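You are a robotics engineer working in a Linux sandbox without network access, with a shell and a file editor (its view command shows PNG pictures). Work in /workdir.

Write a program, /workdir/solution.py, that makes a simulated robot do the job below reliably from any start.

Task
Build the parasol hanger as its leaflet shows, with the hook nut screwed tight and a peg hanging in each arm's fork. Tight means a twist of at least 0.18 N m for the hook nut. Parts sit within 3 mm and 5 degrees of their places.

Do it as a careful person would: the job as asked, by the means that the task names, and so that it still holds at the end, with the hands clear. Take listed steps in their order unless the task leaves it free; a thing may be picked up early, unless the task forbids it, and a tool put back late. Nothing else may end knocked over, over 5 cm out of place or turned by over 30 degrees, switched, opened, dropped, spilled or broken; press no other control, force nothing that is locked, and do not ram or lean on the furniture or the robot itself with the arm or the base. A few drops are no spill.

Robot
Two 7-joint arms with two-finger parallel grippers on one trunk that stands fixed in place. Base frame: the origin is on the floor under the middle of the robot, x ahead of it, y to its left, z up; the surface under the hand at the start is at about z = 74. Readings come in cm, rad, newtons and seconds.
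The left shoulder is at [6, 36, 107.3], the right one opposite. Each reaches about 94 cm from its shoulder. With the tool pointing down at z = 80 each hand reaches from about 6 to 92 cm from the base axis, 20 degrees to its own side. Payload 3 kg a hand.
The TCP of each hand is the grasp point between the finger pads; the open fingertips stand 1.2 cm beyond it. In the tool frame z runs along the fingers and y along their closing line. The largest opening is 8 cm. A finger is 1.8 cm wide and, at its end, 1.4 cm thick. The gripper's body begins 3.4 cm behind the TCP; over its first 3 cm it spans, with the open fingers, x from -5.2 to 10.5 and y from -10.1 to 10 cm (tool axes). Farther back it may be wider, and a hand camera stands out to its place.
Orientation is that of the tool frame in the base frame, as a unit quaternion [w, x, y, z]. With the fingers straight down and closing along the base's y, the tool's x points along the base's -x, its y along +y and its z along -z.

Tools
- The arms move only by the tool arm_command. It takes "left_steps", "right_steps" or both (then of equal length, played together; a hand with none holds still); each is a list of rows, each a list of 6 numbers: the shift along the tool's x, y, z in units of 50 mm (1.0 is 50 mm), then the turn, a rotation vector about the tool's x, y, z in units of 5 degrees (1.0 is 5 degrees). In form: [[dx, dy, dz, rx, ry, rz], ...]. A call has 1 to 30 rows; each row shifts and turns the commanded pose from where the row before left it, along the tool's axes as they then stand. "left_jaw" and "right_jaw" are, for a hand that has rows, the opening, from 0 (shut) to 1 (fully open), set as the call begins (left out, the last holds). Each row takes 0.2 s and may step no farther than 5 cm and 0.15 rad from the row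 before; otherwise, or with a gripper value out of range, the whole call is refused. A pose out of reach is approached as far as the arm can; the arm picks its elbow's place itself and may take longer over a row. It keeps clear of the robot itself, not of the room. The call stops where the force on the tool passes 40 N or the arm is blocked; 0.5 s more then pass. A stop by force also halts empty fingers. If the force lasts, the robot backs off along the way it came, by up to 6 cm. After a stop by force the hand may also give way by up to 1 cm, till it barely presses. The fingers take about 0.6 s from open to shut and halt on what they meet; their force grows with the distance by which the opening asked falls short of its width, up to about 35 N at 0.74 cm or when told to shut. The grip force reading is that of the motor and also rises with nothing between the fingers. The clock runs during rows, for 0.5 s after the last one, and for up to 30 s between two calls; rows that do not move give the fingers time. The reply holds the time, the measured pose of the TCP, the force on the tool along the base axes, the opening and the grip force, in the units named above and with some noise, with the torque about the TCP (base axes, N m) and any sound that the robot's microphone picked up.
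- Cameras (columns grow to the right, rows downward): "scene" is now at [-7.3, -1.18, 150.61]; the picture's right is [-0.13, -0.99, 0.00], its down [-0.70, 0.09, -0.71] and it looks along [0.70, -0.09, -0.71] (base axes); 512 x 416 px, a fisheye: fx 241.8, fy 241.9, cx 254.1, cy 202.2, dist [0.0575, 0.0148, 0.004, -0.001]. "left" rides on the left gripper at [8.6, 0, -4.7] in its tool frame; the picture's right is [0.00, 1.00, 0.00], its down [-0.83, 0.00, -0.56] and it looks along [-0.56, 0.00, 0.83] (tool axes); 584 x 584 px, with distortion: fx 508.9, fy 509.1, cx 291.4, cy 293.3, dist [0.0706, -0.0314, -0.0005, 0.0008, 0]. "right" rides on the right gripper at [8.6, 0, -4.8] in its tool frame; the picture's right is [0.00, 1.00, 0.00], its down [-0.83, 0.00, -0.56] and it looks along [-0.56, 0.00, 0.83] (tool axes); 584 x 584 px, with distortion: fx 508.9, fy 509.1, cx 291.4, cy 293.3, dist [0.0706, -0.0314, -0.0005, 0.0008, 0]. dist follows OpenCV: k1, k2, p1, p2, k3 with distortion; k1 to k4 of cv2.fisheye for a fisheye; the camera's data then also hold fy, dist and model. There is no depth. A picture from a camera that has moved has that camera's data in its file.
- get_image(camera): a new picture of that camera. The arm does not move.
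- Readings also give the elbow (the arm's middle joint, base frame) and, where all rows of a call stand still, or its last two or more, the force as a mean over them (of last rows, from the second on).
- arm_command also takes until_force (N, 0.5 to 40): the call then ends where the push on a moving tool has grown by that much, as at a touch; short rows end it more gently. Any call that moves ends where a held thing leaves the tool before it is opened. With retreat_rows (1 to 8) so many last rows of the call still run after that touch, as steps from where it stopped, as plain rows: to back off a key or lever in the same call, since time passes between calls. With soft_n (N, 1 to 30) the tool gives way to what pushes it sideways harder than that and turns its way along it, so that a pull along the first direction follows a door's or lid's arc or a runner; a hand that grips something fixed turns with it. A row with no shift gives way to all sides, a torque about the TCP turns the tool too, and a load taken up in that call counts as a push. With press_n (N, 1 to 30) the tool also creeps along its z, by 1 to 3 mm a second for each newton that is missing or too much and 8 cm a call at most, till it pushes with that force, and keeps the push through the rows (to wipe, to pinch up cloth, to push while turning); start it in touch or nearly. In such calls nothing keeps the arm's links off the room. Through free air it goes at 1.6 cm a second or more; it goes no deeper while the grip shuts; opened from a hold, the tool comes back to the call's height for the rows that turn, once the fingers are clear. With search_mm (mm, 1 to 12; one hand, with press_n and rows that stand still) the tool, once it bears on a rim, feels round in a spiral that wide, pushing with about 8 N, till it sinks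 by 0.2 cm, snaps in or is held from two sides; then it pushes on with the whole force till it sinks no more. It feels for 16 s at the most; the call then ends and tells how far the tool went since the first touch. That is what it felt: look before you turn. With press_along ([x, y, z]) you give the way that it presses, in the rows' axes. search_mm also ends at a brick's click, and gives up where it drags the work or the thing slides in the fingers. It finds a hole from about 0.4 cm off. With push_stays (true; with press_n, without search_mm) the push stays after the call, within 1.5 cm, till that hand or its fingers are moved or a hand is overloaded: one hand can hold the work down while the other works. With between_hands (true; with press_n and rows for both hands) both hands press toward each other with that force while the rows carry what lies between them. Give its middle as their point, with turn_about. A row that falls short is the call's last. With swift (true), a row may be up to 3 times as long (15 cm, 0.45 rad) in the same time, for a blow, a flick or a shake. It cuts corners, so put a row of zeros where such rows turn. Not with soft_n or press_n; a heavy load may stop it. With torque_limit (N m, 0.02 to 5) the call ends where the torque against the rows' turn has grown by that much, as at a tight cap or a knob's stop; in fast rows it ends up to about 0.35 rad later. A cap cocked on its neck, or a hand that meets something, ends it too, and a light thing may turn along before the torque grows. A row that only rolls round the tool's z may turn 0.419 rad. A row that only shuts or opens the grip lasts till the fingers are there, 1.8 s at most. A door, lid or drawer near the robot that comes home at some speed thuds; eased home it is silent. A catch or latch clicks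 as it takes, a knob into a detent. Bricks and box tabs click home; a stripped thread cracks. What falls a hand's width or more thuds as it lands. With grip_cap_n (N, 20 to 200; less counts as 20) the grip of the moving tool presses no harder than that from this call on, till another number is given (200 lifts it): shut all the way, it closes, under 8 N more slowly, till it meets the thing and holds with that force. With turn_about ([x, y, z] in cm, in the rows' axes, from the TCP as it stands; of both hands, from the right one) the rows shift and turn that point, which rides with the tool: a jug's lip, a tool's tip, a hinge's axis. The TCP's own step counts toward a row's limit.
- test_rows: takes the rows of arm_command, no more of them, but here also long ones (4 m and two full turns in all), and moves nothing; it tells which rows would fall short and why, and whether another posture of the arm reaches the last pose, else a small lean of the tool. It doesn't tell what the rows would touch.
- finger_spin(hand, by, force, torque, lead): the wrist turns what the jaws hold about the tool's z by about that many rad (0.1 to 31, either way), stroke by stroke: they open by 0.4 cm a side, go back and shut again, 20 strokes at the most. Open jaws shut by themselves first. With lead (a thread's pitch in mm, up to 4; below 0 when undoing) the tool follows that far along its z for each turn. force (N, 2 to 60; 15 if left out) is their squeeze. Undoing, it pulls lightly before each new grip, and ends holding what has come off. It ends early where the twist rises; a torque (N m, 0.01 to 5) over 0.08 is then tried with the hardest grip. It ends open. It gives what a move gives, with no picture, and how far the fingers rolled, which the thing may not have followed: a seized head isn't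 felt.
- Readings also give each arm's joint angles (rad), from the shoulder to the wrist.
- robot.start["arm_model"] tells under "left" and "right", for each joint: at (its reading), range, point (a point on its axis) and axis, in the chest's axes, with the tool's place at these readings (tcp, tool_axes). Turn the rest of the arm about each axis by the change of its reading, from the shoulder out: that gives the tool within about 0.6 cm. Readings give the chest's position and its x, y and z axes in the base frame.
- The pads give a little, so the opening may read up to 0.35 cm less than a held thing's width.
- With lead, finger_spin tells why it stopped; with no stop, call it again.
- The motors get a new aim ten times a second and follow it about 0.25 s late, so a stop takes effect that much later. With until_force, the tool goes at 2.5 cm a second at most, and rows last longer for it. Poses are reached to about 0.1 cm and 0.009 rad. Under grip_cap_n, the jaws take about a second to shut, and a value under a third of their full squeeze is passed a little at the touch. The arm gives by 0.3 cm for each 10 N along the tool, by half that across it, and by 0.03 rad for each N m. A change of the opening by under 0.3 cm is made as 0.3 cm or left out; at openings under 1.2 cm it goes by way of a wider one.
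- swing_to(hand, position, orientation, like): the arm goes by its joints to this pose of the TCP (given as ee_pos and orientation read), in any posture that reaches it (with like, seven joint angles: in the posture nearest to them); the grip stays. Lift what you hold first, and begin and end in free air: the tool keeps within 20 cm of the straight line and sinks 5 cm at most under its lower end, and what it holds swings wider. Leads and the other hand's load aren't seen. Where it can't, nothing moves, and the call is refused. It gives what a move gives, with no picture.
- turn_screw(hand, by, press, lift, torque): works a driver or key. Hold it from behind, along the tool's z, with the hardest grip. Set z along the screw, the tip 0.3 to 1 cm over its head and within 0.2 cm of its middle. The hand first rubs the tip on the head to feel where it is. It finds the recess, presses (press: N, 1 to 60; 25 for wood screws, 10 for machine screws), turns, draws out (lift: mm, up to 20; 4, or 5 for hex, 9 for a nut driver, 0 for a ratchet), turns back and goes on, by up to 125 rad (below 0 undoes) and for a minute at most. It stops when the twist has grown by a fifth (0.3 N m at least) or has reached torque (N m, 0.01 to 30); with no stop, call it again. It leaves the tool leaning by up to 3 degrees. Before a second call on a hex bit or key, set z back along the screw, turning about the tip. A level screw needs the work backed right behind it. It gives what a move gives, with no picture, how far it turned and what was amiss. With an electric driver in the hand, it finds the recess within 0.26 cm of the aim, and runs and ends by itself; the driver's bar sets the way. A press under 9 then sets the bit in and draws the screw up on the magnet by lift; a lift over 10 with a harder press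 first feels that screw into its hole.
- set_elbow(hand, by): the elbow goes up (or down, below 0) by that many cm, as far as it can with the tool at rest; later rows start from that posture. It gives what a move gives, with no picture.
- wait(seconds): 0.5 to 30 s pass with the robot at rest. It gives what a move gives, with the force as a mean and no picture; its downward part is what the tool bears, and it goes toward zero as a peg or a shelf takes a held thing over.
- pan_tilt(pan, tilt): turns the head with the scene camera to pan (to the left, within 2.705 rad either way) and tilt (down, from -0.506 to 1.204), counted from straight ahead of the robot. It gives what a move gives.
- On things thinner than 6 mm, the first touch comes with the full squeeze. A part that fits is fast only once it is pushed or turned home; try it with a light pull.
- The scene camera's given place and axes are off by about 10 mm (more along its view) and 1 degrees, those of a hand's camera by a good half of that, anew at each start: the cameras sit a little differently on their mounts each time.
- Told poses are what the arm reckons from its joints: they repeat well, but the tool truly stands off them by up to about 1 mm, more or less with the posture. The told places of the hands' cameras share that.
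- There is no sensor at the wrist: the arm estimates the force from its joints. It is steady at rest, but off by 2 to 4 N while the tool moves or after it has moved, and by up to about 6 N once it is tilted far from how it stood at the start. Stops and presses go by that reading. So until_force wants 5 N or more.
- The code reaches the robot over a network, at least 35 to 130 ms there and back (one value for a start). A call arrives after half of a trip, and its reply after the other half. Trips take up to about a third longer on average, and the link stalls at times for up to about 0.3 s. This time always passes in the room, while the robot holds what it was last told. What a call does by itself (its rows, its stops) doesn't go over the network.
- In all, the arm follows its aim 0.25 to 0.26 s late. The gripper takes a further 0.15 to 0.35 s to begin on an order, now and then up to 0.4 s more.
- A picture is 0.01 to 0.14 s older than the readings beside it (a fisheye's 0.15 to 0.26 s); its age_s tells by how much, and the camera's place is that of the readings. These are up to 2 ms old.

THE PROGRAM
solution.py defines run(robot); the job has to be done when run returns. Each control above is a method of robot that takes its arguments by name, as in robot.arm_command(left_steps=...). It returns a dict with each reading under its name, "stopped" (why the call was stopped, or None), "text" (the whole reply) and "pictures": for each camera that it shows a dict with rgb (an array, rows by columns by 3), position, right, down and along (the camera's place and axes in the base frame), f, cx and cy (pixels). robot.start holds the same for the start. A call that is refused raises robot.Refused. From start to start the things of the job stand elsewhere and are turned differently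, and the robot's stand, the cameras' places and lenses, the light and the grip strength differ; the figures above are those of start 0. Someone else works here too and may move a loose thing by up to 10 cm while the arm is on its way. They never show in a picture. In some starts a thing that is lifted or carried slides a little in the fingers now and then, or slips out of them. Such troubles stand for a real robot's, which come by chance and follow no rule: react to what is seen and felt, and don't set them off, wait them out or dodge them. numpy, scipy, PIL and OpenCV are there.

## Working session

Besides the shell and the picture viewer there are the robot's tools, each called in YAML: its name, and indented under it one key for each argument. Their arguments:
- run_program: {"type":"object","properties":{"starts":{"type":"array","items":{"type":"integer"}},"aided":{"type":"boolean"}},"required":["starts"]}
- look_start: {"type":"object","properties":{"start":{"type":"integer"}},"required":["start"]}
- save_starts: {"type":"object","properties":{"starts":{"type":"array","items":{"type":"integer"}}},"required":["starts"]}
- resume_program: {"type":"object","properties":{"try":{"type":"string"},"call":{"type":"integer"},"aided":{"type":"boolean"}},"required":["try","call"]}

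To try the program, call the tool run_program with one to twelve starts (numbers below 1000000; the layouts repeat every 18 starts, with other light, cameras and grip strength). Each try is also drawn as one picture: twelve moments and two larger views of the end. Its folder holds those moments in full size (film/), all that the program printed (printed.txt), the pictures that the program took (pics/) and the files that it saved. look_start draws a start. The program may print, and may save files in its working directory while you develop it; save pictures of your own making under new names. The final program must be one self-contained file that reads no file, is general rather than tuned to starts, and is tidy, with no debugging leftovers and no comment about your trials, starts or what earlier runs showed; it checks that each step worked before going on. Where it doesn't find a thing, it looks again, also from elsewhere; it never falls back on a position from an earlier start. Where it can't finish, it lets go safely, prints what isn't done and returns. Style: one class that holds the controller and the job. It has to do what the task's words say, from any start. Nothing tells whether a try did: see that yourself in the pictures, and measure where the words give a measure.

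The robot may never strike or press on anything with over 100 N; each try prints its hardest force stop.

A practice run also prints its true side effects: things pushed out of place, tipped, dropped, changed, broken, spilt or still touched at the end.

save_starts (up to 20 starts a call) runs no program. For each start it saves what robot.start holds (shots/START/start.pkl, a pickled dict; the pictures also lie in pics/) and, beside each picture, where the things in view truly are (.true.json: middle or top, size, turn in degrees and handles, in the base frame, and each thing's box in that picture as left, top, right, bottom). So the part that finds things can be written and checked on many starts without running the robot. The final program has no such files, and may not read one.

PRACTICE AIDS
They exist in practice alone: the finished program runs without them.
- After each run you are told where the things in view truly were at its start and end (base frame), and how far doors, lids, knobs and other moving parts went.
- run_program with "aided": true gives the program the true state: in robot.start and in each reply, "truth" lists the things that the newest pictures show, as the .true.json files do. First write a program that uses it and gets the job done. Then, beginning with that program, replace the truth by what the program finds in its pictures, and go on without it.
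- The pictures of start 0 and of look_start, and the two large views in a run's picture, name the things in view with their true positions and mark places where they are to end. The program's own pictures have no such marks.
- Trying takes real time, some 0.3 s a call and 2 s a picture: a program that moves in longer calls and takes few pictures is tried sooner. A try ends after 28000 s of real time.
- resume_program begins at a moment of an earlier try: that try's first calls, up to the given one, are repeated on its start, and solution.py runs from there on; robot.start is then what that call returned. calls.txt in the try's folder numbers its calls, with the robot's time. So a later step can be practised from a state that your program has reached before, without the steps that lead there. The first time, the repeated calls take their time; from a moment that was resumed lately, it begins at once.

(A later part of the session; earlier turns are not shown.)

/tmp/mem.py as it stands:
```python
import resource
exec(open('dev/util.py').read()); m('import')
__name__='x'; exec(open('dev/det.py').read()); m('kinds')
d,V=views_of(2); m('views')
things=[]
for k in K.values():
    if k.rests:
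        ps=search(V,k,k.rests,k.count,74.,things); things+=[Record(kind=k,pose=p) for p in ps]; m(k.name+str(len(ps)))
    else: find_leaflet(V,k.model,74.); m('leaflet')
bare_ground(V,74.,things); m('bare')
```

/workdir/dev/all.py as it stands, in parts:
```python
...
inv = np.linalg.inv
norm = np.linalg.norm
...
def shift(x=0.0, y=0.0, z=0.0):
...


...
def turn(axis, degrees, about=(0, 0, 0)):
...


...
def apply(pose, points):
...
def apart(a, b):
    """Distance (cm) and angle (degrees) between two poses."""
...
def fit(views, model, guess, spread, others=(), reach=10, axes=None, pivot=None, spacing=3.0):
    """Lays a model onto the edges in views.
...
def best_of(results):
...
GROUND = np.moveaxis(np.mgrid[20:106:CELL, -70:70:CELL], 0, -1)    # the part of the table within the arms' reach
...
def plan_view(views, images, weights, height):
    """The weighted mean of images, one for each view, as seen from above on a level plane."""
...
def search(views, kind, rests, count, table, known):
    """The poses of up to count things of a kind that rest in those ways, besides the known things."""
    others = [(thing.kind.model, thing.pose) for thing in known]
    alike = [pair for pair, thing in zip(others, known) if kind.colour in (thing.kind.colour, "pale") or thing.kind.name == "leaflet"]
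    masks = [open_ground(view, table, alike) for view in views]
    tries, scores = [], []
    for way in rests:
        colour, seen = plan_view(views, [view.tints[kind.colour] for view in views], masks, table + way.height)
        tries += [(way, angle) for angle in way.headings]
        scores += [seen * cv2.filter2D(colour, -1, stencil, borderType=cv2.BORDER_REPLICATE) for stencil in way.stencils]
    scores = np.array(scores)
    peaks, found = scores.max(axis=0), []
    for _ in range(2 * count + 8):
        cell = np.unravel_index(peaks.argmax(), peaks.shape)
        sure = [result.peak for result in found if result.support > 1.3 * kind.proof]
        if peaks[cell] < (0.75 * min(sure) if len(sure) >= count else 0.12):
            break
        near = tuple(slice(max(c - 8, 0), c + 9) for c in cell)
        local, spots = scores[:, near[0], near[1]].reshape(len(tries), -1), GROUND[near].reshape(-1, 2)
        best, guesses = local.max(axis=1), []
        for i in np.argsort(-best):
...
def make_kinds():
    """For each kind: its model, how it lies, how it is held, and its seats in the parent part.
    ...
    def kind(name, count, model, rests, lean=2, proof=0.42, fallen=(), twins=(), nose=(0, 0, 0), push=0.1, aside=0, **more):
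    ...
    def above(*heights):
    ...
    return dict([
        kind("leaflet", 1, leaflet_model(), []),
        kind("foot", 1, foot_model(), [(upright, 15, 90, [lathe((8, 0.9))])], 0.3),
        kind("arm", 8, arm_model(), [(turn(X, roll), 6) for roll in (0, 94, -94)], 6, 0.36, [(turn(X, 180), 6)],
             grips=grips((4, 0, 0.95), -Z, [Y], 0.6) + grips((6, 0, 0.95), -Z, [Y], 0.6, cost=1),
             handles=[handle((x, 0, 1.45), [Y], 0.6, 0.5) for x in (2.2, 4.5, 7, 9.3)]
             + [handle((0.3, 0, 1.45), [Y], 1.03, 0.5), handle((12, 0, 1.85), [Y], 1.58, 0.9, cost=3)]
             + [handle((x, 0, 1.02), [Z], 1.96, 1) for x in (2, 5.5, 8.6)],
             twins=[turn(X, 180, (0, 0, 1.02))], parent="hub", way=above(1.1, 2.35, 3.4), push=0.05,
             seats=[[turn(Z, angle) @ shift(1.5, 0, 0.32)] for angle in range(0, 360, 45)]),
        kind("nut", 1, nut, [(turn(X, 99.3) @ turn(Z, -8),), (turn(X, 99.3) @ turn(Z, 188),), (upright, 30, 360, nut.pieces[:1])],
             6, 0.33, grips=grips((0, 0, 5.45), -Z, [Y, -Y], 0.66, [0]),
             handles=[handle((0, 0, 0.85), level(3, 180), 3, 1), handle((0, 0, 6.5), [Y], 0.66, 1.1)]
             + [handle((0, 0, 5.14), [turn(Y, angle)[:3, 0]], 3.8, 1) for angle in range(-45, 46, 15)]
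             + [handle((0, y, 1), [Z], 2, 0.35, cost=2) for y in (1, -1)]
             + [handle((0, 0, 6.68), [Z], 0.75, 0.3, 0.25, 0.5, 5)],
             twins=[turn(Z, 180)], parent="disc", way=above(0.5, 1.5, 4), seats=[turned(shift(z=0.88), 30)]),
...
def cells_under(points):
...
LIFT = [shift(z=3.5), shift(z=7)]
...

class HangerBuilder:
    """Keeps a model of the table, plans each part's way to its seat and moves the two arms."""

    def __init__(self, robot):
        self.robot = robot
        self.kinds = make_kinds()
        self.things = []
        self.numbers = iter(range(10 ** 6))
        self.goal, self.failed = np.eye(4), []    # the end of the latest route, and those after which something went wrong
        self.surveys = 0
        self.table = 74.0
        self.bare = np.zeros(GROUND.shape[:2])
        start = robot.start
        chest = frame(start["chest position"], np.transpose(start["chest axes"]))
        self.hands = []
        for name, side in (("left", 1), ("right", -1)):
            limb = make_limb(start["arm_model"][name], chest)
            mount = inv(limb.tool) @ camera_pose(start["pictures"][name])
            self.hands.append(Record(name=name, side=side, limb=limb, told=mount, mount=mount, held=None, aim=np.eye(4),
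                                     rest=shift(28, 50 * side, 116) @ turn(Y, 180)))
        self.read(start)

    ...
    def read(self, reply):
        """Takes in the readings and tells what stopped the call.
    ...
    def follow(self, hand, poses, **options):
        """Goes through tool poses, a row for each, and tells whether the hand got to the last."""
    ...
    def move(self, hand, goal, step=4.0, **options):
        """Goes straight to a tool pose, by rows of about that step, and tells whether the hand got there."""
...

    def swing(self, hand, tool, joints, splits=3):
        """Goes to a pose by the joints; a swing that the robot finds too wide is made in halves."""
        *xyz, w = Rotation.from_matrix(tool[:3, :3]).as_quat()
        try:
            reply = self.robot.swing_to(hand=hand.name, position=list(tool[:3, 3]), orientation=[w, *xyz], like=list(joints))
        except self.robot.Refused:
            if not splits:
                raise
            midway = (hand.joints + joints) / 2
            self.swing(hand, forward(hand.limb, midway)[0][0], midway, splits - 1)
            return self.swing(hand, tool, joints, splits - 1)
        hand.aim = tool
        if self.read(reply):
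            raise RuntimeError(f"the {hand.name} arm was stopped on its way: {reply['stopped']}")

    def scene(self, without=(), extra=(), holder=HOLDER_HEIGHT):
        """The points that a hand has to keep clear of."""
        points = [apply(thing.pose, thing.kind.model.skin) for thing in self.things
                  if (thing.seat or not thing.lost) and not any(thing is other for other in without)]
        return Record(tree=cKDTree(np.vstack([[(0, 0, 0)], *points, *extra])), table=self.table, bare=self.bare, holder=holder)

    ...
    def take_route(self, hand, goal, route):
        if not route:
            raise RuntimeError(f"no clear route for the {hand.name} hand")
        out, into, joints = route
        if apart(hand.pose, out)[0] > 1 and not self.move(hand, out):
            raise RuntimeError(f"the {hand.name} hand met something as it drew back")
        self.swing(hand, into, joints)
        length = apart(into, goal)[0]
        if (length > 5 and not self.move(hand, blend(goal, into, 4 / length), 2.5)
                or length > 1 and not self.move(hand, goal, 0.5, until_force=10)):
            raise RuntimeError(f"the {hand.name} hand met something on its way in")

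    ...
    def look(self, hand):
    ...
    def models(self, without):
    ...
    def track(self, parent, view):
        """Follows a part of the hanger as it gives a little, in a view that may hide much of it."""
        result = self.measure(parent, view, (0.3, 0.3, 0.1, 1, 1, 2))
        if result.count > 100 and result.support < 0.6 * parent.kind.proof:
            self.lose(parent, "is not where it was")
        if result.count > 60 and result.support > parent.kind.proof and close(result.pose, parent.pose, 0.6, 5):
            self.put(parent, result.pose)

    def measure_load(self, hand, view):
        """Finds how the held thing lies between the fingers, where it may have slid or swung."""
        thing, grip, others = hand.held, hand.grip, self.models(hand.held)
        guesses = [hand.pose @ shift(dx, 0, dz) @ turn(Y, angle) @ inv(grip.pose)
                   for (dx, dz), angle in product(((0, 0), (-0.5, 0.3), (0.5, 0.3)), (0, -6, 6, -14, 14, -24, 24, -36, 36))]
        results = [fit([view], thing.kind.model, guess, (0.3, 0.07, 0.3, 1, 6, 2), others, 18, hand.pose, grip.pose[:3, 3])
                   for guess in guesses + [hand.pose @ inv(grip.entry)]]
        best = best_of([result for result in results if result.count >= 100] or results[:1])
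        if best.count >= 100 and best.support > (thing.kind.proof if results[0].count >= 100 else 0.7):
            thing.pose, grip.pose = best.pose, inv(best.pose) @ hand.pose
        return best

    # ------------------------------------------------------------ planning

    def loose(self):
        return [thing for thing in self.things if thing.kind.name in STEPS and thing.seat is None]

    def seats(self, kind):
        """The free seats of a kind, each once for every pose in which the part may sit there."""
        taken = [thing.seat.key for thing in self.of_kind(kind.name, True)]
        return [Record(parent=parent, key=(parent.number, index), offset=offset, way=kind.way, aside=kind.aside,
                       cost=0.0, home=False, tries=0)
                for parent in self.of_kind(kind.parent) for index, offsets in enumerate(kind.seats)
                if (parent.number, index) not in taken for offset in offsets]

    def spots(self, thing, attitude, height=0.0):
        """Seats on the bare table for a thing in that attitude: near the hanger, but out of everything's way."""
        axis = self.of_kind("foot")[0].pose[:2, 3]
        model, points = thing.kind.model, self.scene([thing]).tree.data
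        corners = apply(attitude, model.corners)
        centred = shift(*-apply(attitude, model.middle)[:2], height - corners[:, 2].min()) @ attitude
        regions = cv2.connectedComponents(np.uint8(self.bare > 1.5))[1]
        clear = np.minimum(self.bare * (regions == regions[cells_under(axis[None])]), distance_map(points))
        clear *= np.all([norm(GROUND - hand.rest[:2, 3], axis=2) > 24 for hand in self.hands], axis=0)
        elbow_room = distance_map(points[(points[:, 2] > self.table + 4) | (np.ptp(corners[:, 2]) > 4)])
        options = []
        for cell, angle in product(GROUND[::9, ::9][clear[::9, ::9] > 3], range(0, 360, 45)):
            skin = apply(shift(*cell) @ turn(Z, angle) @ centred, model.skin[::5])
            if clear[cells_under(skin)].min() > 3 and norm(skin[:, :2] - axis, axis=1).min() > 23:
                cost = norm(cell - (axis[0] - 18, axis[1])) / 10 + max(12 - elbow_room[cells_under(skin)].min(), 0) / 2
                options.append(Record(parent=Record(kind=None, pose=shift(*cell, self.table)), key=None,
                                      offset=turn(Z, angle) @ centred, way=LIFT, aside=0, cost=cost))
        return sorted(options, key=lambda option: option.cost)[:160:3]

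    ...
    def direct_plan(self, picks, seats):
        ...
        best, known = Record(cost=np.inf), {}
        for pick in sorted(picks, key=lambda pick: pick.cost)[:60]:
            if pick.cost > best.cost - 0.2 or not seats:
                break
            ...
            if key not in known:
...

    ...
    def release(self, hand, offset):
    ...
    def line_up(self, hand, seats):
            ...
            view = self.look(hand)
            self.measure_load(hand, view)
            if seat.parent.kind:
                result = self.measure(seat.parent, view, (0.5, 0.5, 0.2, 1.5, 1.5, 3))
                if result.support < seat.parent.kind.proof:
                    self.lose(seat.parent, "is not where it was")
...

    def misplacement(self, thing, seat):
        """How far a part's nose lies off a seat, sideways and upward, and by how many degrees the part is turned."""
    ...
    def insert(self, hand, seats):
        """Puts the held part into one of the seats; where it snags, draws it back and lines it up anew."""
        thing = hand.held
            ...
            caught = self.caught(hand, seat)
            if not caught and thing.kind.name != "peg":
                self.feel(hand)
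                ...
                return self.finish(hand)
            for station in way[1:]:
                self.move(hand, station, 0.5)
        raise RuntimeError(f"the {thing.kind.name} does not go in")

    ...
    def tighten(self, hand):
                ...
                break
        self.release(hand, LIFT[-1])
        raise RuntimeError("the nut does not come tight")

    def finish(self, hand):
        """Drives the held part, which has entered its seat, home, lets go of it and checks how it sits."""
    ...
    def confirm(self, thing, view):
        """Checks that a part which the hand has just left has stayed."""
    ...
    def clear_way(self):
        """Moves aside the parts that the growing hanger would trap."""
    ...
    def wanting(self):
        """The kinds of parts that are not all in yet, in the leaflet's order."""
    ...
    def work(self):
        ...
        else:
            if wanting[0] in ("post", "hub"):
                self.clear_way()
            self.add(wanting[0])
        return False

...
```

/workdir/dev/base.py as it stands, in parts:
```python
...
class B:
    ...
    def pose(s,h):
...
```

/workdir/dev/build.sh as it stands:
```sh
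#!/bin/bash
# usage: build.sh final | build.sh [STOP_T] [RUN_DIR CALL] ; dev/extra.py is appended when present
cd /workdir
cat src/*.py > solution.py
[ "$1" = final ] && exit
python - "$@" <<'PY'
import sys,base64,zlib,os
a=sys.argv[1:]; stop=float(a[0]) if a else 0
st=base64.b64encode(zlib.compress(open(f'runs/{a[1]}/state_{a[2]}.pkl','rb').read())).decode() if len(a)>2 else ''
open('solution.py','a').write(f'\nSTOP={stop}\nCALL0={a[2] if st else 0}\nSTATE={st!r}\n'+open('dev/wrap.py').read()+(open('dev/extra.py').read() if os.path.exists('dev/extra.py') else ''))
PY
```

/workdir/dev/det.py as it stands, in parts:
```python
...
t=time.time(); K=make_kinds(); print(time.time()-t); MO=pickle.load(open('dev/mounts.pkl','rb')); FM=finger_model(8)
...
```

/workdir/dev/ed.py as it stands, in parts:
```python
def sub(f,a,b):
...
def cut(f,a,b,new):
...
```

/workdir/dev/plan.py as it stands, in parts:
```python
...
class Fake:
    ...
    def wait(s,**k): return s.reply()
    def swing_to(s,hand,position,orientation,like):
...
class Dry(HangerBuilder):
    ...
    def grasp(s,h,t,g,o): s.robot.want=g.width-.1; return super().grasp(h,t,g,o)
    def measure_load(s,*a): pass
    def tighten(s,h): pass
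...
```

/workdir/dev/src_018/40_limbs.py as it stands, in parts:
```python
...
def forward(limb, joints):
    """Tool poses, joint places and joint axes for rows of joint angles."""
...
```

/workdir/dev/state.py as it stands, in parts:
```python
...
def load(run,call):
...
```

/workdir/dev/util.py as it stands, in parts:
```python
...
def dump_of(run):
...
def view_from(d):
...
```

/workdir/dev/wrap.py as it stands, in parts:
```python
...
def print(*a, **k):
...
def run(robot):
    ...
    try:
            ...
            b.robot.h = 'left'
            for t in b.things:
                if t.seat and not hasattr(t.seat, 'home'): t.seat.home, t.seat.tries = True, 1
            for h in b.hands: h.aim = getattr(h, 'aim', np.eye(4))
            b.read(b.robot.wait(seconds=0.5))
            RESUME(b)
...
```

resume_program:
  try: "runs/020_start19"
  call: 98
  aided: true

```text
start 19: the program ran to its end; ended at 269 s after 5 calls; force stops 0; side effects: pa hook is still touched; picture: runs/021_start19/film.png
truly, at the start (base frame, cm): parasol post middle [73.3, 24.8, 83.1], turned 79.0 degrees; parasol hub middle [81.8, 16.9, 75.2], turned -166.0 degrees; locking disc middle [79.6, 7.3, 74.4], turned -29.0 degrees; parasol arm middle [64.3, 34.8, 75.3], turned -5.0 degrees; hanging peg middle [70.0, -13.4, 78.6], turned -75.0 degrees; parasol arm middle [39.0, 28.3, 75.4], turned 166.0 degrees; hanging peg middle [71.0, -17.5, 78.6], turned -75.0 degrees; parasol arm middle [63.8, 48.2, 75.1], turned 56.0 degrees; hanging peg middle [72.1, -21.6, 78.6], turned -75.0 degrees; parasol arm middle [45.5, 13.6, 75.1], turned 23.0 degrees; hanging peg middle [73.1, -25.6, 78.6], turned -75.0 degrees; parasol arm middle [54.7, -16.8, 75.9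], turned -102.0 degrees; hanging peg middle [74.2, -12.3, 78.6], turned -75.0 degrees; parasol arm middle [44.0, 5.9, 75.1], turned -175.0 degrees; hanging peg middle [75.3, -16.4, 78.6], turned -75.0 degrees; parasol arm middle [61.8, -8.3, 75.9], turned 94.0 degrees
truly, at the end (base frame, cm): parasol post middle [71.5, 15.4, 76.1], turned 79.0 degrees; parasol hub middle [81.8, 16.9, 75.2], turned -166.0 degrees; locking disc middle [30.9, 2.7, 74.4], turned -31.0 degrees; parasol arm middle [64.3, 34.8, 75.3], turned -5.0 degrees; hanging peg middle [70.0, -13.4, 78.6], turned -75.0 degrees; parasol arm middle [39.0, 28.3, 75.4], turned 166.0 degrees; hanging peg middle [71.0, -17.5, 78.6], turned -75.0 degrees; parasol arm middle [63.8, 48.2, 75.1], turned 56.0 degrees; hanging peg middle [72.1, -21.6, 78.6], turned -75.0 degrees; parasol arm middle [45.5, 13.6, 75.1], turned 23.0 degrees; hanging peg middle [73.1, -25.6, 78.6], turned -75.0 degrees; parasol arm middle [54.7, -16.8, 75.9], turned -102.0 degrees; hanging peg middle [74.2, -12.3, 78.6], turned -75.0 degrees; parasol arm middle [44.0, 5.9, 75.1], turned -175.0 degrees; hanging peg middle [75.3, -16.4, 78.6], turned -75.0 degrees; parasol arm middle [36.2, 16.4, 75.1], turned 45.0 degrees
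258.4 [89.27, 42.53, 83.18] [-0.421, 1.169, 0.515, 1.084, -0.36, 0.625, -3.355] None head pan, tilt: [0.056, 0.916]
[([73.3, 24.8, 83.1], 0)]
266.3 [52.12, 26.63, 97.08] [-0.157, 0.082, 0.021, 2.396, 1.143, 1.264, 0.698] None head pan, tilt: [0.056, 0.916]
[([71.5, 15.4, 76.1], 81)]
```

```bash
cd /workdir; cat src/00_head.py src/40_limbs.py > solution.py; cat >> solution.py <<'E'
Q1=np.array([-0.157, 0.082, 0.021, 2.396, 1.143, 1.264, 0.698])
def post(robot): print([(t['centre'],t['tilt']) for t in robot.get_image(camera='scene')['truth'] if 'post' in t['name']])
def run(robot):
    r=robot.wait(seconds=0.5); s=robot.start
    import pickle
    limb=pickle.loads(LIMB); limb=Record(**limb)
    def go(q):
        nonlocal r
        T=forward(limb,q)[0][0]; *xyz,w=Rotation.from_matrix(T[:3,:3]).as_quat(); t=r['t']; q0=np.array(r['left_joint angles'])
        try: r=robot.swing_to(hand='left',position=list(T[:3,3]),orientation=[w,*xyz],like=list(q))
        except robot.Refused as e: print('refused',e); return
        print('%.1f'%(r['t']-t),np.round(np.array(r['left_joint angles'])-q0,2),r['stopped'])
    q0=np.array(r['left_joint angles'])
    for k in range(1,7): go(q0+(Q1-q0)*k/6)
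    post(robot)
    H=np.array([0.3,-0.3,0,2.0,0,1.0,0.7]); go(H); post(robot); r=robot.wait(seconds=0.5)
    E=np.eye(7)
    for q in (H-4*E[6],H,H-1*E[6],H,H-0.5*E[0],H,H-4*E[6]-0.5*E[0],H,H+E[4],H,H+0.5*E[3],H): go(q)
E
python3 - <<'E'
import sys; sys.argv=['x']
exec(open('dev/state.py').read())
b=load('020_start19',50); open('solution.py','a').write('LIMB=%r\n'%pickle.dumps(vars(b.hands[0].limb)))
E
```

```text
1.0204477310180664
```

resume_program:
  try: "runs/020_start19"
  call: 98
  aided: true

```text
start 19: the program ran to its end; ended at 313 s after 23 calls; force stops 0; side effects: pa hook is still touched; picture: runs/022_start19/film.png
truly, at the start (base frame, cm): parasol post middle [73.3, 24.8, 83.1], turned 79.0 degrees; parasol hub middle [81.8, 16.9, 75.2], turned -166.0 degrees; locking disc middle [79.6, 7.3, 74.4], turned -29.0 degrees; parasol arm middle [64.3, 34.8, 75.3], turned -5.0 degrees; hanging peg middle [70.0, -13.4, 78.6], turned -75.0 degrees; parasol arm middle [39.0, 28.3, 75.4], turned 166.0 degrees; hanging peg middle [71.0, -17.5, 78.6], turned -75.0 degrees; parasol arm middle [63.8, 48.2, 75.1], turned 56.0 degrees; hanging peg middle [72.1, -21.6, 78.6], turned -75.0 degrees; parasol arm middle [45.5, 13.6, 75.1], turned 23.0 degrees; hanging peg middle [73.1, -25.6, 78.6], turned -75.0 degrees; parasol arm middle [54.7, -16.8, 75.9], turned -102.0 degrees; hanging peg middle [74.2, -12.3, 78.6], turned -75.0 degrees; parasol arm middle [44.0, 5.9, 75.1], turned -175.0 degrees; hanging peg middle [75.3, -16.4, 78.6], turned -75.0 degrees; parasol arm middle [61.8, -8.3, 75.9], turned 94.0 degrees
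truly, at the end (base frame, cm): parasol post middle [73.3, 24.8, 83.1], turned 79.0 degrees; parasol hub middle [81.8, 16.9, 75.2], turned -166.0 degrees; locking disc middle [30.9, 2.7, 74.4], turned -31.0 degrees; parasol arm middle [64.3, 34.8, 75.3], turned -5.0 degrees; hanging peg middle [70.0, -13.4, 78.6], turned -75.0 degrees; parasol arm middle [39.0, 28.3, 75.4], turned 166.0 degrees; hanging peg middle [71.0, -17.5, 78.6], turned -75.0 degrees; parasol arm middle [63.8, 48.2, 75.1], turned 56.0 degrees; hanging peg middle [72.1, -21.6, 78.6], turned -75.0 degrees; parasol arm middle [45.5, 13.6, 75.1], turned 23.0 degrees; hanging peg middle [73.1, -25.6, 78.6], turned -75.0 degrees; parasol arm middle [54.7, -16.8, 75.9], turned -102.0 degrees; hanging peg middle [74.2, -12.3, 78.6], turned -75.0 degrees; parasol arm middle [44.0, 5.9, 75.1], turned -175.0 degrees; hanging peg middle [75.3, -16.4, 78.6], turned -75.0 degrees; parasol arm middle [36.2, 16.4, 75.1], turned 45.0 degrees
1.7 [ 0.03 -0.17 -0.06  0.22  0.22  0.11  0.69] None
1.6 [ 0.05 -0.18 -0.1   0.22  0.28  0.11  0.66] None
1.7 [ 0.03 -0.18 -0.07  0.22  0.24  0.1   0.68] None
1.7 [ 0.05 -0.18 -0.09  0.22  0.26  0.1   0.66] None
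1.6 [ 0.01 -0.18 -0.04  0.22  0.24  0.1   0.68] None
1.7 [ 0.05 -0.18 -0.09  0.21  0.26  0.12  0.67] None
[([73.3, 24.8, 83.1], 0)]
2.3 [ 0.5  -0.38 -0.06 -0.4  -1.13 -0.26  0.  ] None
[([73.3, 24.8, 83.1], 0)]
6.1 [ 0.03  0.   -0.03 -0.   -0.01  0.01 -3.99] None
6.2 [-0.04  0.    0.03  0.    0.02  0.    3.98] None
2.0 [ 0.01 -0.   -0.01  0.   -0.01 -0.01 -0.99] None
2.1 [-0.01  0.    0.   -0.    0.    0.01  0.98] None
2.3 [-0.49  0.   -0.01  0.   -0.    0.    0.01] None
2.4 [ 0.49 -0.    0.01  0.   -0.   -0.    0.01] None
6.8 [-0.47  0.   -0.03 -0.01 -0.01  0.01 -3.99] None
6.1 [ 0.44 -0.    0.05  0.    0.03 -0.01  3.97] None
2.1 [ 0.05  0.   -0.04  0.    0.98 -0.    0.02] None
2.1 [-0.02  0.    0.02  0.   -1.    0.    0.  ] None
1.5 [-0.02  0.    0.02  0.49  0.    0.01 -0.01] None
1.6 [-0.02  0.    0.01 -0.5   0.01 -0.   -0.01] None
```

```bash
cd /workdir; ls runs/021_start19/film runs/022_start19/film | xargs; tail -6 runs/021_start19/calls.txt; python3 - <<'E'
s=open('solution.py').read()
a=s.index("    q0=np.array(r['left_joint angles'])\n    for k"); b=s.index('LIMB=')
s=s[:a]+'''    q0=np.array(r['left_joint angles']); E=np.eye(7); up=-0.45*E[1]
    A,B=q0+up,Q1+up
    for q in (A,B,A,B,A,(A+B)/2,B,(A+B)/2,A,A+4*E[6],A,B-4*E[6],A): go(q)
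    H=np.array([0.3,-0.3,0,2.0,0,1.0,0.7]); go(H)
    for q in (H-4*E[6]-0.5*E[0],H)*2+(H-4*E[6]+0.5*E[0],H,H-4*E[6]+E[4],H): go(q)
'''+s[b:]
open('solution.py','w').write(s)
E
```

```text
runs/021_start19/film: 00_0s.png 01_14s.png 02_33s.png 03_46s.png 04_61s.png 05_108s.png 06_121s.png 07_144s.png 08_187s.png 09_212s.png 10_258s.png 11_269s.png runs/022_start19/film: 00_256s.png 01_256s.png 02_268s.png 03_268s.png 04_271s.png 05_271s.png 06_286s.png 07_286s.png 08_306s.png 09_306s.png 10_313s.png 11_313s.png
98 257.4 s arm_command
99 258.4 s wait
100 258.5 s get_image
101 266.3 s swing_to
102 268.8 s wait
103 268.9 s get_image
```

resume_program:
  try: "runs/020_start19"
  call: 98

```text
start 19: the program ran to its end; ended at 316 s after 23 calls; force stops 0; side effects: pa hook is still touched; picture: runs/023_start19/film.png
truly, at the start (base frame, cm): parasol post middle [73.3, 24.8, 83.1], turned 79.0 degrees; parasol hub middle [81.8, 16.9, 75.2], turned -166.0 degrees; locking disc middle [79.6, 7.3, 74.4], turned -29.0 degrees; parasol arm middle [64.3, 34.8, 75.3], turned -5.0 degrees; hanging peg middle [70.0, -13.4, 78.6], turned -75.0 degrees; parasol arm middle [39.0, 28.3, 75.4], turned 166.0 degrees; hanging peg middle [71.0, -17.5, 78.6], turned -75.0 degrees; parasol arm middle [63.8, 48.2, 75.1], turned 56.0 degrees; hanging peg middle [72.1, -21.6, 78.6], turned -75.0 degrees; parasol arm middle [45.5, 13.6, 75.1], turned 23.0 degrees; hanging peg middle [73.1, -25.6, 78.6], turned -75.0 degrees; parasol arm middle [54.7, -16.8, 75.9], turned -102.0 degrees; hanging peg middle [74.2, -12.3, 78.6], turned -75.0 degrees; parasol arm middle [44.0, 5.9, 75.1], turned -175.0 degrees; hanging peg middle [75.3, -16.4, 78.6],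 turned -75.0 degrees; parasol arm middle [61.8, -8.3, 75.9], turned 94.0 degrees
truly, at the end (base frame, cm): parasol post middle [73.3, 24.8, 83.1], turned 79.0 degrees; parasol hub middle [81.8, 16.9, 75.2], turned -166.0 degrees; locking disc middle [30.9, 2.7, 74.4], turned -31.0 degrees; parasol arm middle [64.3, 34.8, 75.3], turned -5.0 degrees; hanging peg middle [70.0, -13.4, 78.6], turned -75.0 degrees; parasol arm middle [39.0, 28.3, 75.4], turned 166.0 degrees; hanging peg middle [71.0, -17.5, 78.6], turned -75.0 degrees; parasol arm middle [63.8, 48.2, 75.1], turned 56.0 degrees; hanging peg middle [72.1, -21.6, 78.6], turned -75.0 degrees; parasol arm middle [45.5, 13.6, 75.1], turned 23.0 degrees; hanging peg middle [73.1, -25.6, 78.6], turned -75.0 degrees; parasol arm middle [54.7, -16.8, 75.9], turned -102.0 degrees; hanging peg middle [74.2, -12.3, 78.6], turned -75.0 degrees; parasol arm middle [44.0, 5.9, 75.1], turned -175.0 degrees; hanging peg middle [75.3, -16.4, 78.6], turned -75.0 degrees; parasol arm middle [36.2, 16.4, 75.1], turned 45.0 degrees
2.2 [ 0.   -0.45  0.   -0.01 -0.    0.    0.01] None
refused it found no way there; nothing moved
1.6 [-0.   -0.01  0.    0.01  0.    0.    0.  ] None
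refused it found no way there; nothing moved
0.8 [0. 0. 0. 0. 0. 0. 0.] None
refused it found no way there; nothing moved
refused it found no way there; nothing moved
refused it found no way there; nothing moved
0.9 [0. 0. 0. 0. 0. 0. 0.] None
refused it found no way there; nothing moved
0.8 [0. 0. 0. 0. 0. 0. 0.] None
3.1 [ 0.28 -1.09 -0.51  1.31  1.5   0.63  0.05] None
3.1 [-0.27  1.09  0.5  -1.31 -1.49 -0.64 -0.06] None
refused it found no way there; nothing moved
2.5 [ 0.22 -1.02 -0.51  0.91  0.35  0.38  0.06] None
6.1 [ 0.49 -0.    0.01  0.    0.   -0.    3.99] None
6.2 [-0.46  0.   -0.03  0.   -0.02 -0.   -3.98] None
6.1 [ 0.46 -0.    0.03  0.    0.01  0.    3.99] None
6.1 [ 0.48  0.    0.01 -0.    0.01  0.   -4.01] None
6.2 [-0.5   0.    0.    0.   -0.01  0.    4.  ] None
6.1 [ 0.05 -0.   -0.04  0.    0.99 -0.01 -3.99] None
6.1 [-0.06  0.    0.05 -0.   -0.98  0.01  3.98] None
```

```bash
cd /workdir; cat dev/ed.py; cp -r src dev/src_020
cat > /tmp/e.py <<'E'
exec(open('/workdir/dev/ed.py').read())
cut(B,'    def swing(self','    def scene(self','''    def swing(self, hand, joints):
        """Takes an arm's joints straight to those angles.

        The robot finds a way of its own for each call, so the calls are kept short. Rows stand in for one that it refuses.
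        """
        count = int(np.max(np.abs(joints - hand.joints) / ([0.8] * 6 + [0.7 if hand.held else 4]))) + 1
        for line in np.split(np.linspace(hand.joints, joints, 30 * count + 1)[1:], count):
            tools = forward(hand.limb, line)[0]
            *xyz, w = Rotation.from_matrix(tools[-1, :3, :3]).as_quat()
            try:
                reply = self.robot.swing_to(hand=hand.name, position=list(tools[-1, :3, 3]), orientation=[w, *xyz], like=list(line[-1]))
            except self.robot.Refused:
                arrived = self.follow(hand, tools, until_force=15)
            else:
                hand.aim = tools[-1]
                arrived = not self.read(reply)
            if not arrived:
                raise RuntimeError(f"the {hand.name} arm was stopped on its way")

''')
sub(B,'self.swing(hand, into, joints)','self.swing(hand, joints)')
cut(B,'    def measure_load(self','    # ------------------------------------------------------------ planning','''    def measure_load(self, hand, view):
        """Finds how the held thing lies between the fingers, where it may have slid, swung or rolled.

        Returns the fit that it goes by, which is that of the expected pose where no other one convinces.
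        """
        thing, grip, others = hand.held, hand.grip, self.models(hand.held)

        def fits(guesses):
            return [fit([view], thing.kind.model, guess, (0.3, 0.07, 0.3, 1, 6, 2), others, 18, hand.pose, grip.pose[:3, 3])
                    for guess in guesses]

        def swung(angles):
            return [hand.pose @ shift(dx, 0, dz) @ turn(Y, sign * angle) @ inv(grip.pose)
                    for (dx, dz), angle, sign in product(((0, 0), (-0.5, 0.3), (0.5, 0.3)), angles, (1, -1)) if angle or sign > 0]

        expected, *results = fits(swung((0, 6, 14, 24, 36)) + [hand.pose @ inv(grip.entry)])
        least = thing.kind.proof if expected.count >= 100 else 0.7
        if expected.count >= 100 and all(result.support < 1.3 * least or result.count < 100 for result in [expected, *results]):
            results += fits(swung((48, 60, 72, 84)) + [thing.pose @ turn(Z, angle) for angle in (-40, -25, -12, 12, 25, 40)])
        results = [result for result in [expected, *results] if result.count >= 100 and result.support > least]
        if not results:
            return expected
        best = best_of(results)
        thing.pose, grip.pose = best.pose, inv(best.pose) @ hand.pose
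        return best

''')
sub(B,'''class HangerBuilder:''','''def refutes(result, thing):
    """Whether a fit shows that a thing is not where the camera would have to see it."""
    return result.count > 100 and result.support < 0.6 * thing.kind.proof


class HangerBuilder:''')
sub(B,'if result.count > 100 and result.support < 0.6 * parent.kind.proof:','if refutes(result, parent):')
sub(B,'''            self.measure_load(hand, view)
            if seat.parent.kind:
''','''            load = self.measure_load(hand, view)
            if seat.parent.kind:
                if refutes(load, thing):
                    break
''')
sub(B,'''        self.measure_load(hand, view)
        self.track(seat.parent, view)
        return np.all(np.less(self.misplacement(hand.held, seat), (0.5, seat.way[0][2, 3] + 0.35, 9)))
''','''        load = self.measure_load(hand, view)
        self.track(seat.parent, view)
        limits = (0.5, seat.way[0][2, 3] + 0.35, 9)
        return not refutes(load, hand.held) and np.all(np.less(self.misplacement(hand.held, seat), limits))
''')
sub(B,'''if not caught and thing.kind.name != "peg":''','''if not caught and thing.kind.name not in ("arm", "peg"):    # these would swing round in the fingers''')
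sub(B,'''            for station in way[1:]:
                self.move(hand, station, 0.5)
''','''            miss = apply(inv(seat.parent.pose) @ thing.pose, thing.kind.nose) - apply(seat.offset, thing.kind.nose)
            seat.way = seat.way[:1] + [shift(*np.clip(-0.3 * miss[:2], -0.1, 0.1)) @ offset for offset in seat.way[1:]]
            for station in way[1:]:
                self.move(hand, station, 0.5)
''')
sub(B,'draws it back and lines it up anew.','draws it back and aims a little to the other side.')
sub(B,'''key=(parent.number, index), offset=offset, way=kind.way, aside=kind.aside,
                       cost=0.0, home=False, tries=0)''','''key=(parent.number, index), offset=offset, aside=kind.aside, cost=0.0, home=False, tries=0,
                       way=[offsets[0] @ step @ inv(offsets[0]) for step in kind.way])''')
sub('38_kinds','parent="hub", way=above(1.1, 2.35, 3.4), push=0.05,','parent="hub", push=0.05,\n             way=[shift(z=1.1), shift(0.1, 0, 2.35), shift(0.1, 0, 3.4)],')
sub(B,'''key=lambda pick: pick.cost)[:60]:
            if pick.cost > best.cost - 0.2 or not seats:''','''key=lambda pick: pick.cost):
            if pick.cost > best.cost - 0.2 or not seats or len(known) * len(seats) > 3000:''')
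sub(B,'''                cost = norm(cell - (axis[0] - 18, axis[1])) / 10 + max(12 - elbow_room[cells_under(skin)].min(), 0) / 2
''','''                cost = norm(cell - (axis[0] - 18, axis[1])) / 10 + max(12 - elbow_room[cells_under(skin)].min(), 0) / 2
                cost += sum(norm(cell - spot) < 8 for number, spot in self.used_spots if number == thing.number)
''')
sub(B,'''        self.surveys = 0
''','''        self.used_spots = []
        self.surveys = 0
        self.cleared = 0    # the survey after which the way was last cleared
''')
sub(B,'''        self.release(hand, LIFT[-1])
        self.confirm(thing, self.look(hand))
''','''        self.release(hand, LIFT[-1])
        self.used_spots.append((thing.number, seat.parent.pose[:2, 3]))
        self.confirm(thing, self.look(hand))
''')
sub(B,'''            if wanting[0] in ("post", "hub"):
                self.clear_way()
''','''            if wanting[0] in ("post", "hub") or wanting[0] == "arm" and self.cleared < self.surveys:
                self.clear_way()
                self.cleared = self.surveys
''')
sub('35_search','''    tries, scores = [], []
    for way in rests:
        colour, seen = plan_view(views, [view.tints[kind.colour] for view in views], masks, table + way.height)
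        tries += [(way, angle) for angle in way.headings]
        scores += [seen * cv2.filter2D(colour, -1, stencil, borderType=cv2.BORDER_REPLICATE) for stencil in way.stencils]
    scores = np.array(scores)
    peaks, found = scores.max(axis=0), []
''','''    tries, found = [], []
    scores = np.empty((sum(len(way.headings) for way in rests), *GROUND.shape[:2]), np.float16)
    for way in rests:
        colour, seen = plan_view(views, [view.tints[kind.colour] for view in views], masks, table + way.height)
        for angle, stencil in zip(way.headings, way.stencils):
            scores[len(tries)] = seen * cv2.filter2D(colour, -1, stencil, borderType=cv2.BORDER_REPLICATE)
            tries.append((way, angle))
    peaks = np.float32(scores.max(axis=0))
''')
E
python3 /tmp/e.py; export OMP_NUM_THREADS=1; python3 /tmp/mem.py 2>&1 | xargs; cat dev/refit.py; grep -n "def view_from" -A8 dev/util.py
```

```text
def sub(f,a,b):
    f='/workdir/src/'+f+'.py' if '/' not in f else f
    s=open(f).read(); assert s.count(a)==1,(f,s.count(a),a); open(f,'w').write(s.replace(a,b))
def cut(f,a,b,new):
    f='/workdir/src/'+f+'.py' if '/' not in f else f
    s=open(f).read(); assert s.count(a)==1,(f,s.count(a),a); i=s.index(a); j=s.index(b,i) if b else len(s); open(f,'w').write(s[:i]+new+s[j:])
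B='60_builder'
import 93 93 0.7520864009857178 kinds 162 126 views 219 219 leaflet 241 241 foot1 244 244 arm8 290 244 nut1 290 257 peg8 290 257 disc1 290 257 hub1 290 257 post1 290 257 bare 290 260
"""refit.py KIND RUN... : runs measure() again on the dumped views"""
exec(open('/workdir/dev/util.py').read()); K=make_kinds()
b=HangerBuilder.__new__(HangerBuilder); b.table=74.05
for run in sys.argv[2:]:
    d=dump_of(run); out=[]
    for f in d['fits']:
        k=K[f['kind']]; pick=not f['held'] and tuple(f['spread'])==k.spread
        if f['held'] or not eval(sys.argv[1]): continue
        v=view_from(d['views'][f['views'][0]]); b.things=[Record(kind=K[n],pose=T,lost=False) for n,T in f['others']]
        r=b.measure(Record(kind=k,pose=f['before']),v,f['spread'],k.twins if pick else ())
        if abs(r.support-f['support'])>.03 or not close(r.pose,f['pose'],.1,2): out.append('%d %s %.2f>%.2f (%.2f %.0f)'%(f['call'],k.name,f['support'],r.support,*apart(r.pose,f['pose'])))
    print(run,'; '.join(out),flush=True)
60:def view_from(d):
61-    p=dict(d['pic']); p['rgb']=cv2.imdecode(p['rgb'],1)
62-    v=make_view(p,d['tool']@d['mount'],[(finger_model(d['width']),inv(d['mount']))]); v.raw=p['rgb']; v.tool=d['tool']; return v
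```

```bash
cd /workdir; export OMP_NUM_THREADS=1; cat > dev/reload.py <<'E'
"""reload.py COND RUN... : runs measure_load() again on the dumped views"""
exec(open('/workdir/dev/util.py').read()); K=make_kinds()
b=HangerBuilder.__new__(HangerBuilder); b.table=74.05
for run in sys.argv[2:]:
    d=dump_of(run); out=[]
    for f in d['fits']:
        k=K[f['kind']]
        if not f['held'] or not eval(sys.argv[1]): continue
        v=view_from(d['views'][f['views'][0]]); b.things=[Record(kind=K[n],pose=T,lost=False) for n,T in f['others']]
        th=Record(kind=k,pose=f['before']); g=inv(f['before'])@v.tool
        r=b.measure_load(Record(held=th,pose=v.tool,grip=Record(pose=g,entry=g)),v)
        out.append('%d %s %.2f>%.2f n%d (%.2f %.0f)%s'%(f['call'],k.name,f['support'],r.support,r.count,*apart(th.pose,f['before']),' REFUTED'*bool(refutes(r,th))))
    if out: print(run,'; '.join(out),flush=True)
E
python3 dev/reload.py "f['support']<.5 and k.name!='peg' or f['support']<.45" 020_start{18,19,23,35} > /tmp/o1 & python3 dev/reload.py "f['support']<.45" $(ls runs | grep ^018); wait; cat /tmp/o1
```

```text
018_start0 520 nut 0.30>0.29 n124 (0.00 0)
018_start11 475 nut 0.33>0.33 n158 (0.28 2)
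018_start13 321 nut 0.24>0.23 n206 (0.00 0); 334 nut 0.36>0.36 n384 (0.23 1); 670 nut 0.45>0.43 n418 (0.33 2); 674 nut 0.43>0.43 n405 (0.28 2); 1385 peg 0.26>0.23 n97 (0.00 0)
018_start14 544 nut 0.19>0.15 n281 (0.00 0) REFUTED; 691 peg 0.24>0.54 n435 (0.22 26); 695 peg 0.44>0.44 n180 (0.34 4)
018_start16 854 nut 0.16>0.25 n69 (0.00 0); 1083 peg 0.28>0.61 n434 (0.07 22)
018_start2 62 arm 0.36>0.36 n183 (0.17 1); 99 arm 0.30>0.67 n68 (0.00 0)
018_start9 353 arm 0.07>0.04 n89 (0.00 0)
020_start18 344 arm 0.44>0.63 n78 (0.00 0); 482 nut 0.48>0.48 n125 (0.19 2)
020_start19 103 nut 0.36>0.36 n524 (0.25 11); 120 nut 0.43>0.42 n407 (0.17 2)
020_start23 117 arm 0.50>0.71 n94 (0.00 0); 288 arm 0.00>0.00 n0 (0.00 0); 295 arm 0.33>0.38 n157 (3.41 48); 299 arm 0.14>0.42 n142 (3.53 55); 359 arm 0.26>0.12 n93 (0.00 0); 366 arm 0.30>0.73 n105 (3.50 47); 370 arm 0.27>0.74 n105 (3.51 47)
020_start35 97 nut 0.40>0.40 n420 (0.23 1); 354 arm 0.40>0.59 n89 (0.00 0); 719 nut 0.35>0.37 n140 (0.16 25)
```

```bash
cd /workdir; export OMP_NUM_THREADS=1; cat > /tmp/e.py <<'E'
exec(open('/workdir/dev/ed.py').read())
sub(B,'''            results += fits(swung((48, 60, 72, 84)) + [thing.pose @ turn(Z, angle) for angle in (-40, -25, -12, 12, 25, 40)])
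''','''            far = fits(swung((48, 60, 72, 84)) + [thing.pose @ turn(Z, angle) for angle in (-40, -25, -12, 12, 25, 40)])
            results += [result for result in far if result.support > expected.support + 0.15]
''')
E
python3 /tmp/e.py; python3 dev/reload.py "f['support']<.4" 020_start{23,35} 018_start{14,16}
python3 - <<'E'
s=open('/workdir/dev/wrap.py').read()
s=s.replace("""            for h in b.hands: h.aim = getattr(h, 'aim', np.eye(4))
""","""            b.used_spots = getattr(b, 'used_spots', []); b.cleared = getattr(b, 'cleared', 0)
""").replace("""            for t in b.things:
                if t.seat and not hasattr(t.seat, 'home'): t.seat.home, t.seat.tries = True, 1
""","")
open('/workdir/dev/wrap.py','w').write(s)
E
sed -i 's/^def run(robot)/def run(robot)/' dev/wrap.py; sed -i 's/grep -v -E "wait |pic (left|right)"/grep -v -E "wait |pic (left|right)" | awk '"'"'\/ swing .*dq\/ \&\& !\/stop\/{p=$0;next} {if(p)print p; p=""; print}'"'"'/' dev/lg; dev/lg 020_start19 88 92; timeout 500 python3 dev/plan.py 1 | cut -c1-300
```

```text
020_start23 288 arm 0.00>0.00 n0 (0.00 0); 295 arm 0.33>0.38 n157 (3.41 48); 299 arm 0.14>0.42 n142 (3.53 55); 359 arm 0.26>0.12 n93 (0.00 0); 366 arm 0.30>0.73 n105 (3.50 47); 370 arm 0.27>0.74 n105 (3.51 47)
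020_start35 97 nut 0.40>0.40 n420 (0.23 1); 719 nut 0.35>0.34 n156 (0.18 3)
018_start14 544 nut 0.19>0.15 n281 (0.00 0) REFUTED; 691 peg 0.24>0.54 n435 (0.22 26)
018_start16 854 nut 0.16>0.25 n69 (0.00 0); 1083 peg 0.28>0.61 n434 (0.07 22)
> confirm disc[30.87 2.76 74.09|-0.1 0.1 -0.2] 
 = measure disc[30.87 2.76 74.09|-0.1 0.1 -0.2] -> fit[30.87 2.70 73.99|0.3 1.0 -0.5] sup 0.73 n332
> restage (2)
 = direct_plan (2) -> None 0.2s
 = passing_plan (2) -> plan(nut[88.48 42.71 75.76|-98.9 -6.4 -101.6] left [0.05 -0.45 0.78|0.0 -57.1 -84.0] cost 5.4 ('[0.00 0.00 6.65|180.0 0.0 180.0]', '[52.00 10.47 87.28|-61.4 -5.3 177.1]')) 1.0s
> grasp left nut[88.48 42.71 75.76|-98.9 -6.4 -101.6] grip[0.05 -0.45 0.78|0.0 -57.1 -84.0] [0.00 0.00 7.00|0.0 0.0 0.0]
 #89 232.5 l 1 {'left_jaw': np.float64(0.575)} [30.74, 2.82, 82.26] F [0.2, -0.5, -1.1] Tz 0.12 w 4.59 
 #90 241.8 swing l [89.3, 42.62, 102.05] F [-2.2, 0.0, -1.1] Tz -0.15 w 4.59 dq 0.01
 #91 244.0 l 7 [89.3, 42.48, 87.05] F [-0.2, 0.2, -0.2] Tz -0.04 w 4.59 
 #92 246.3 l 8 {'uf': 10} [89.27, 42.51, 83.08] F [-1.0, -0.2, 1.4] Tz -0.08 w 4.59 
1.0190069675445557Traceback (most recent call last):
  File "/workdir/dev/plan.py", line 51, in <module>
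    while b.of_kind(name,False) and len(b.out)<40: b.add(name)
                                                   ~~~~~^^^^^^
  File "/workdir/dev/all.py", line 1642, in add
    self.insert(self.fetch(plan, seats), seats)
    ~~~~~~~~~~~^^^^^^^^^^^^^^^^^^^^^^^^^^^^^^^^
  File "/workdir/dev/all.py", line 1491, in insert
    seat = self.line_up(hand, seats)
  File "/workdir/dev/all.py", line 1457, in line_up
    if refutes(load, thing):
       ~~~~~~~^^^^^^^^^^^^^
  File "/workdir/dev/all.py", line 907, in refutes
    return result.count > 100 and result.support < 0.6 * thing.kind.proof
           ^^^^^^^^^^^^
AttributeError: 'NoneType' object has no attribute 'count'
```

```bash
cd /workdir; export OMP_NUM_THREADS=1; sed -i 's/def measure_load(s,\*a): pass/def measure_load(s,*a): return Record(count=0)/' dev/plan.py; timeout 500 python3 dev/plan.py 11 | cut -c1-300; dev/build.sh 5000
```

```text
0.92714524269104
11  arL3* diR5* arL5* poL0 huR3 arL0 arL0 arR0 arL0 arR0 arL0 arL1 arL2 diL3 nuL>4 peR1 peR0 peR1 peR1 peR2 peR2 peR2 peR1 68s short 0
```

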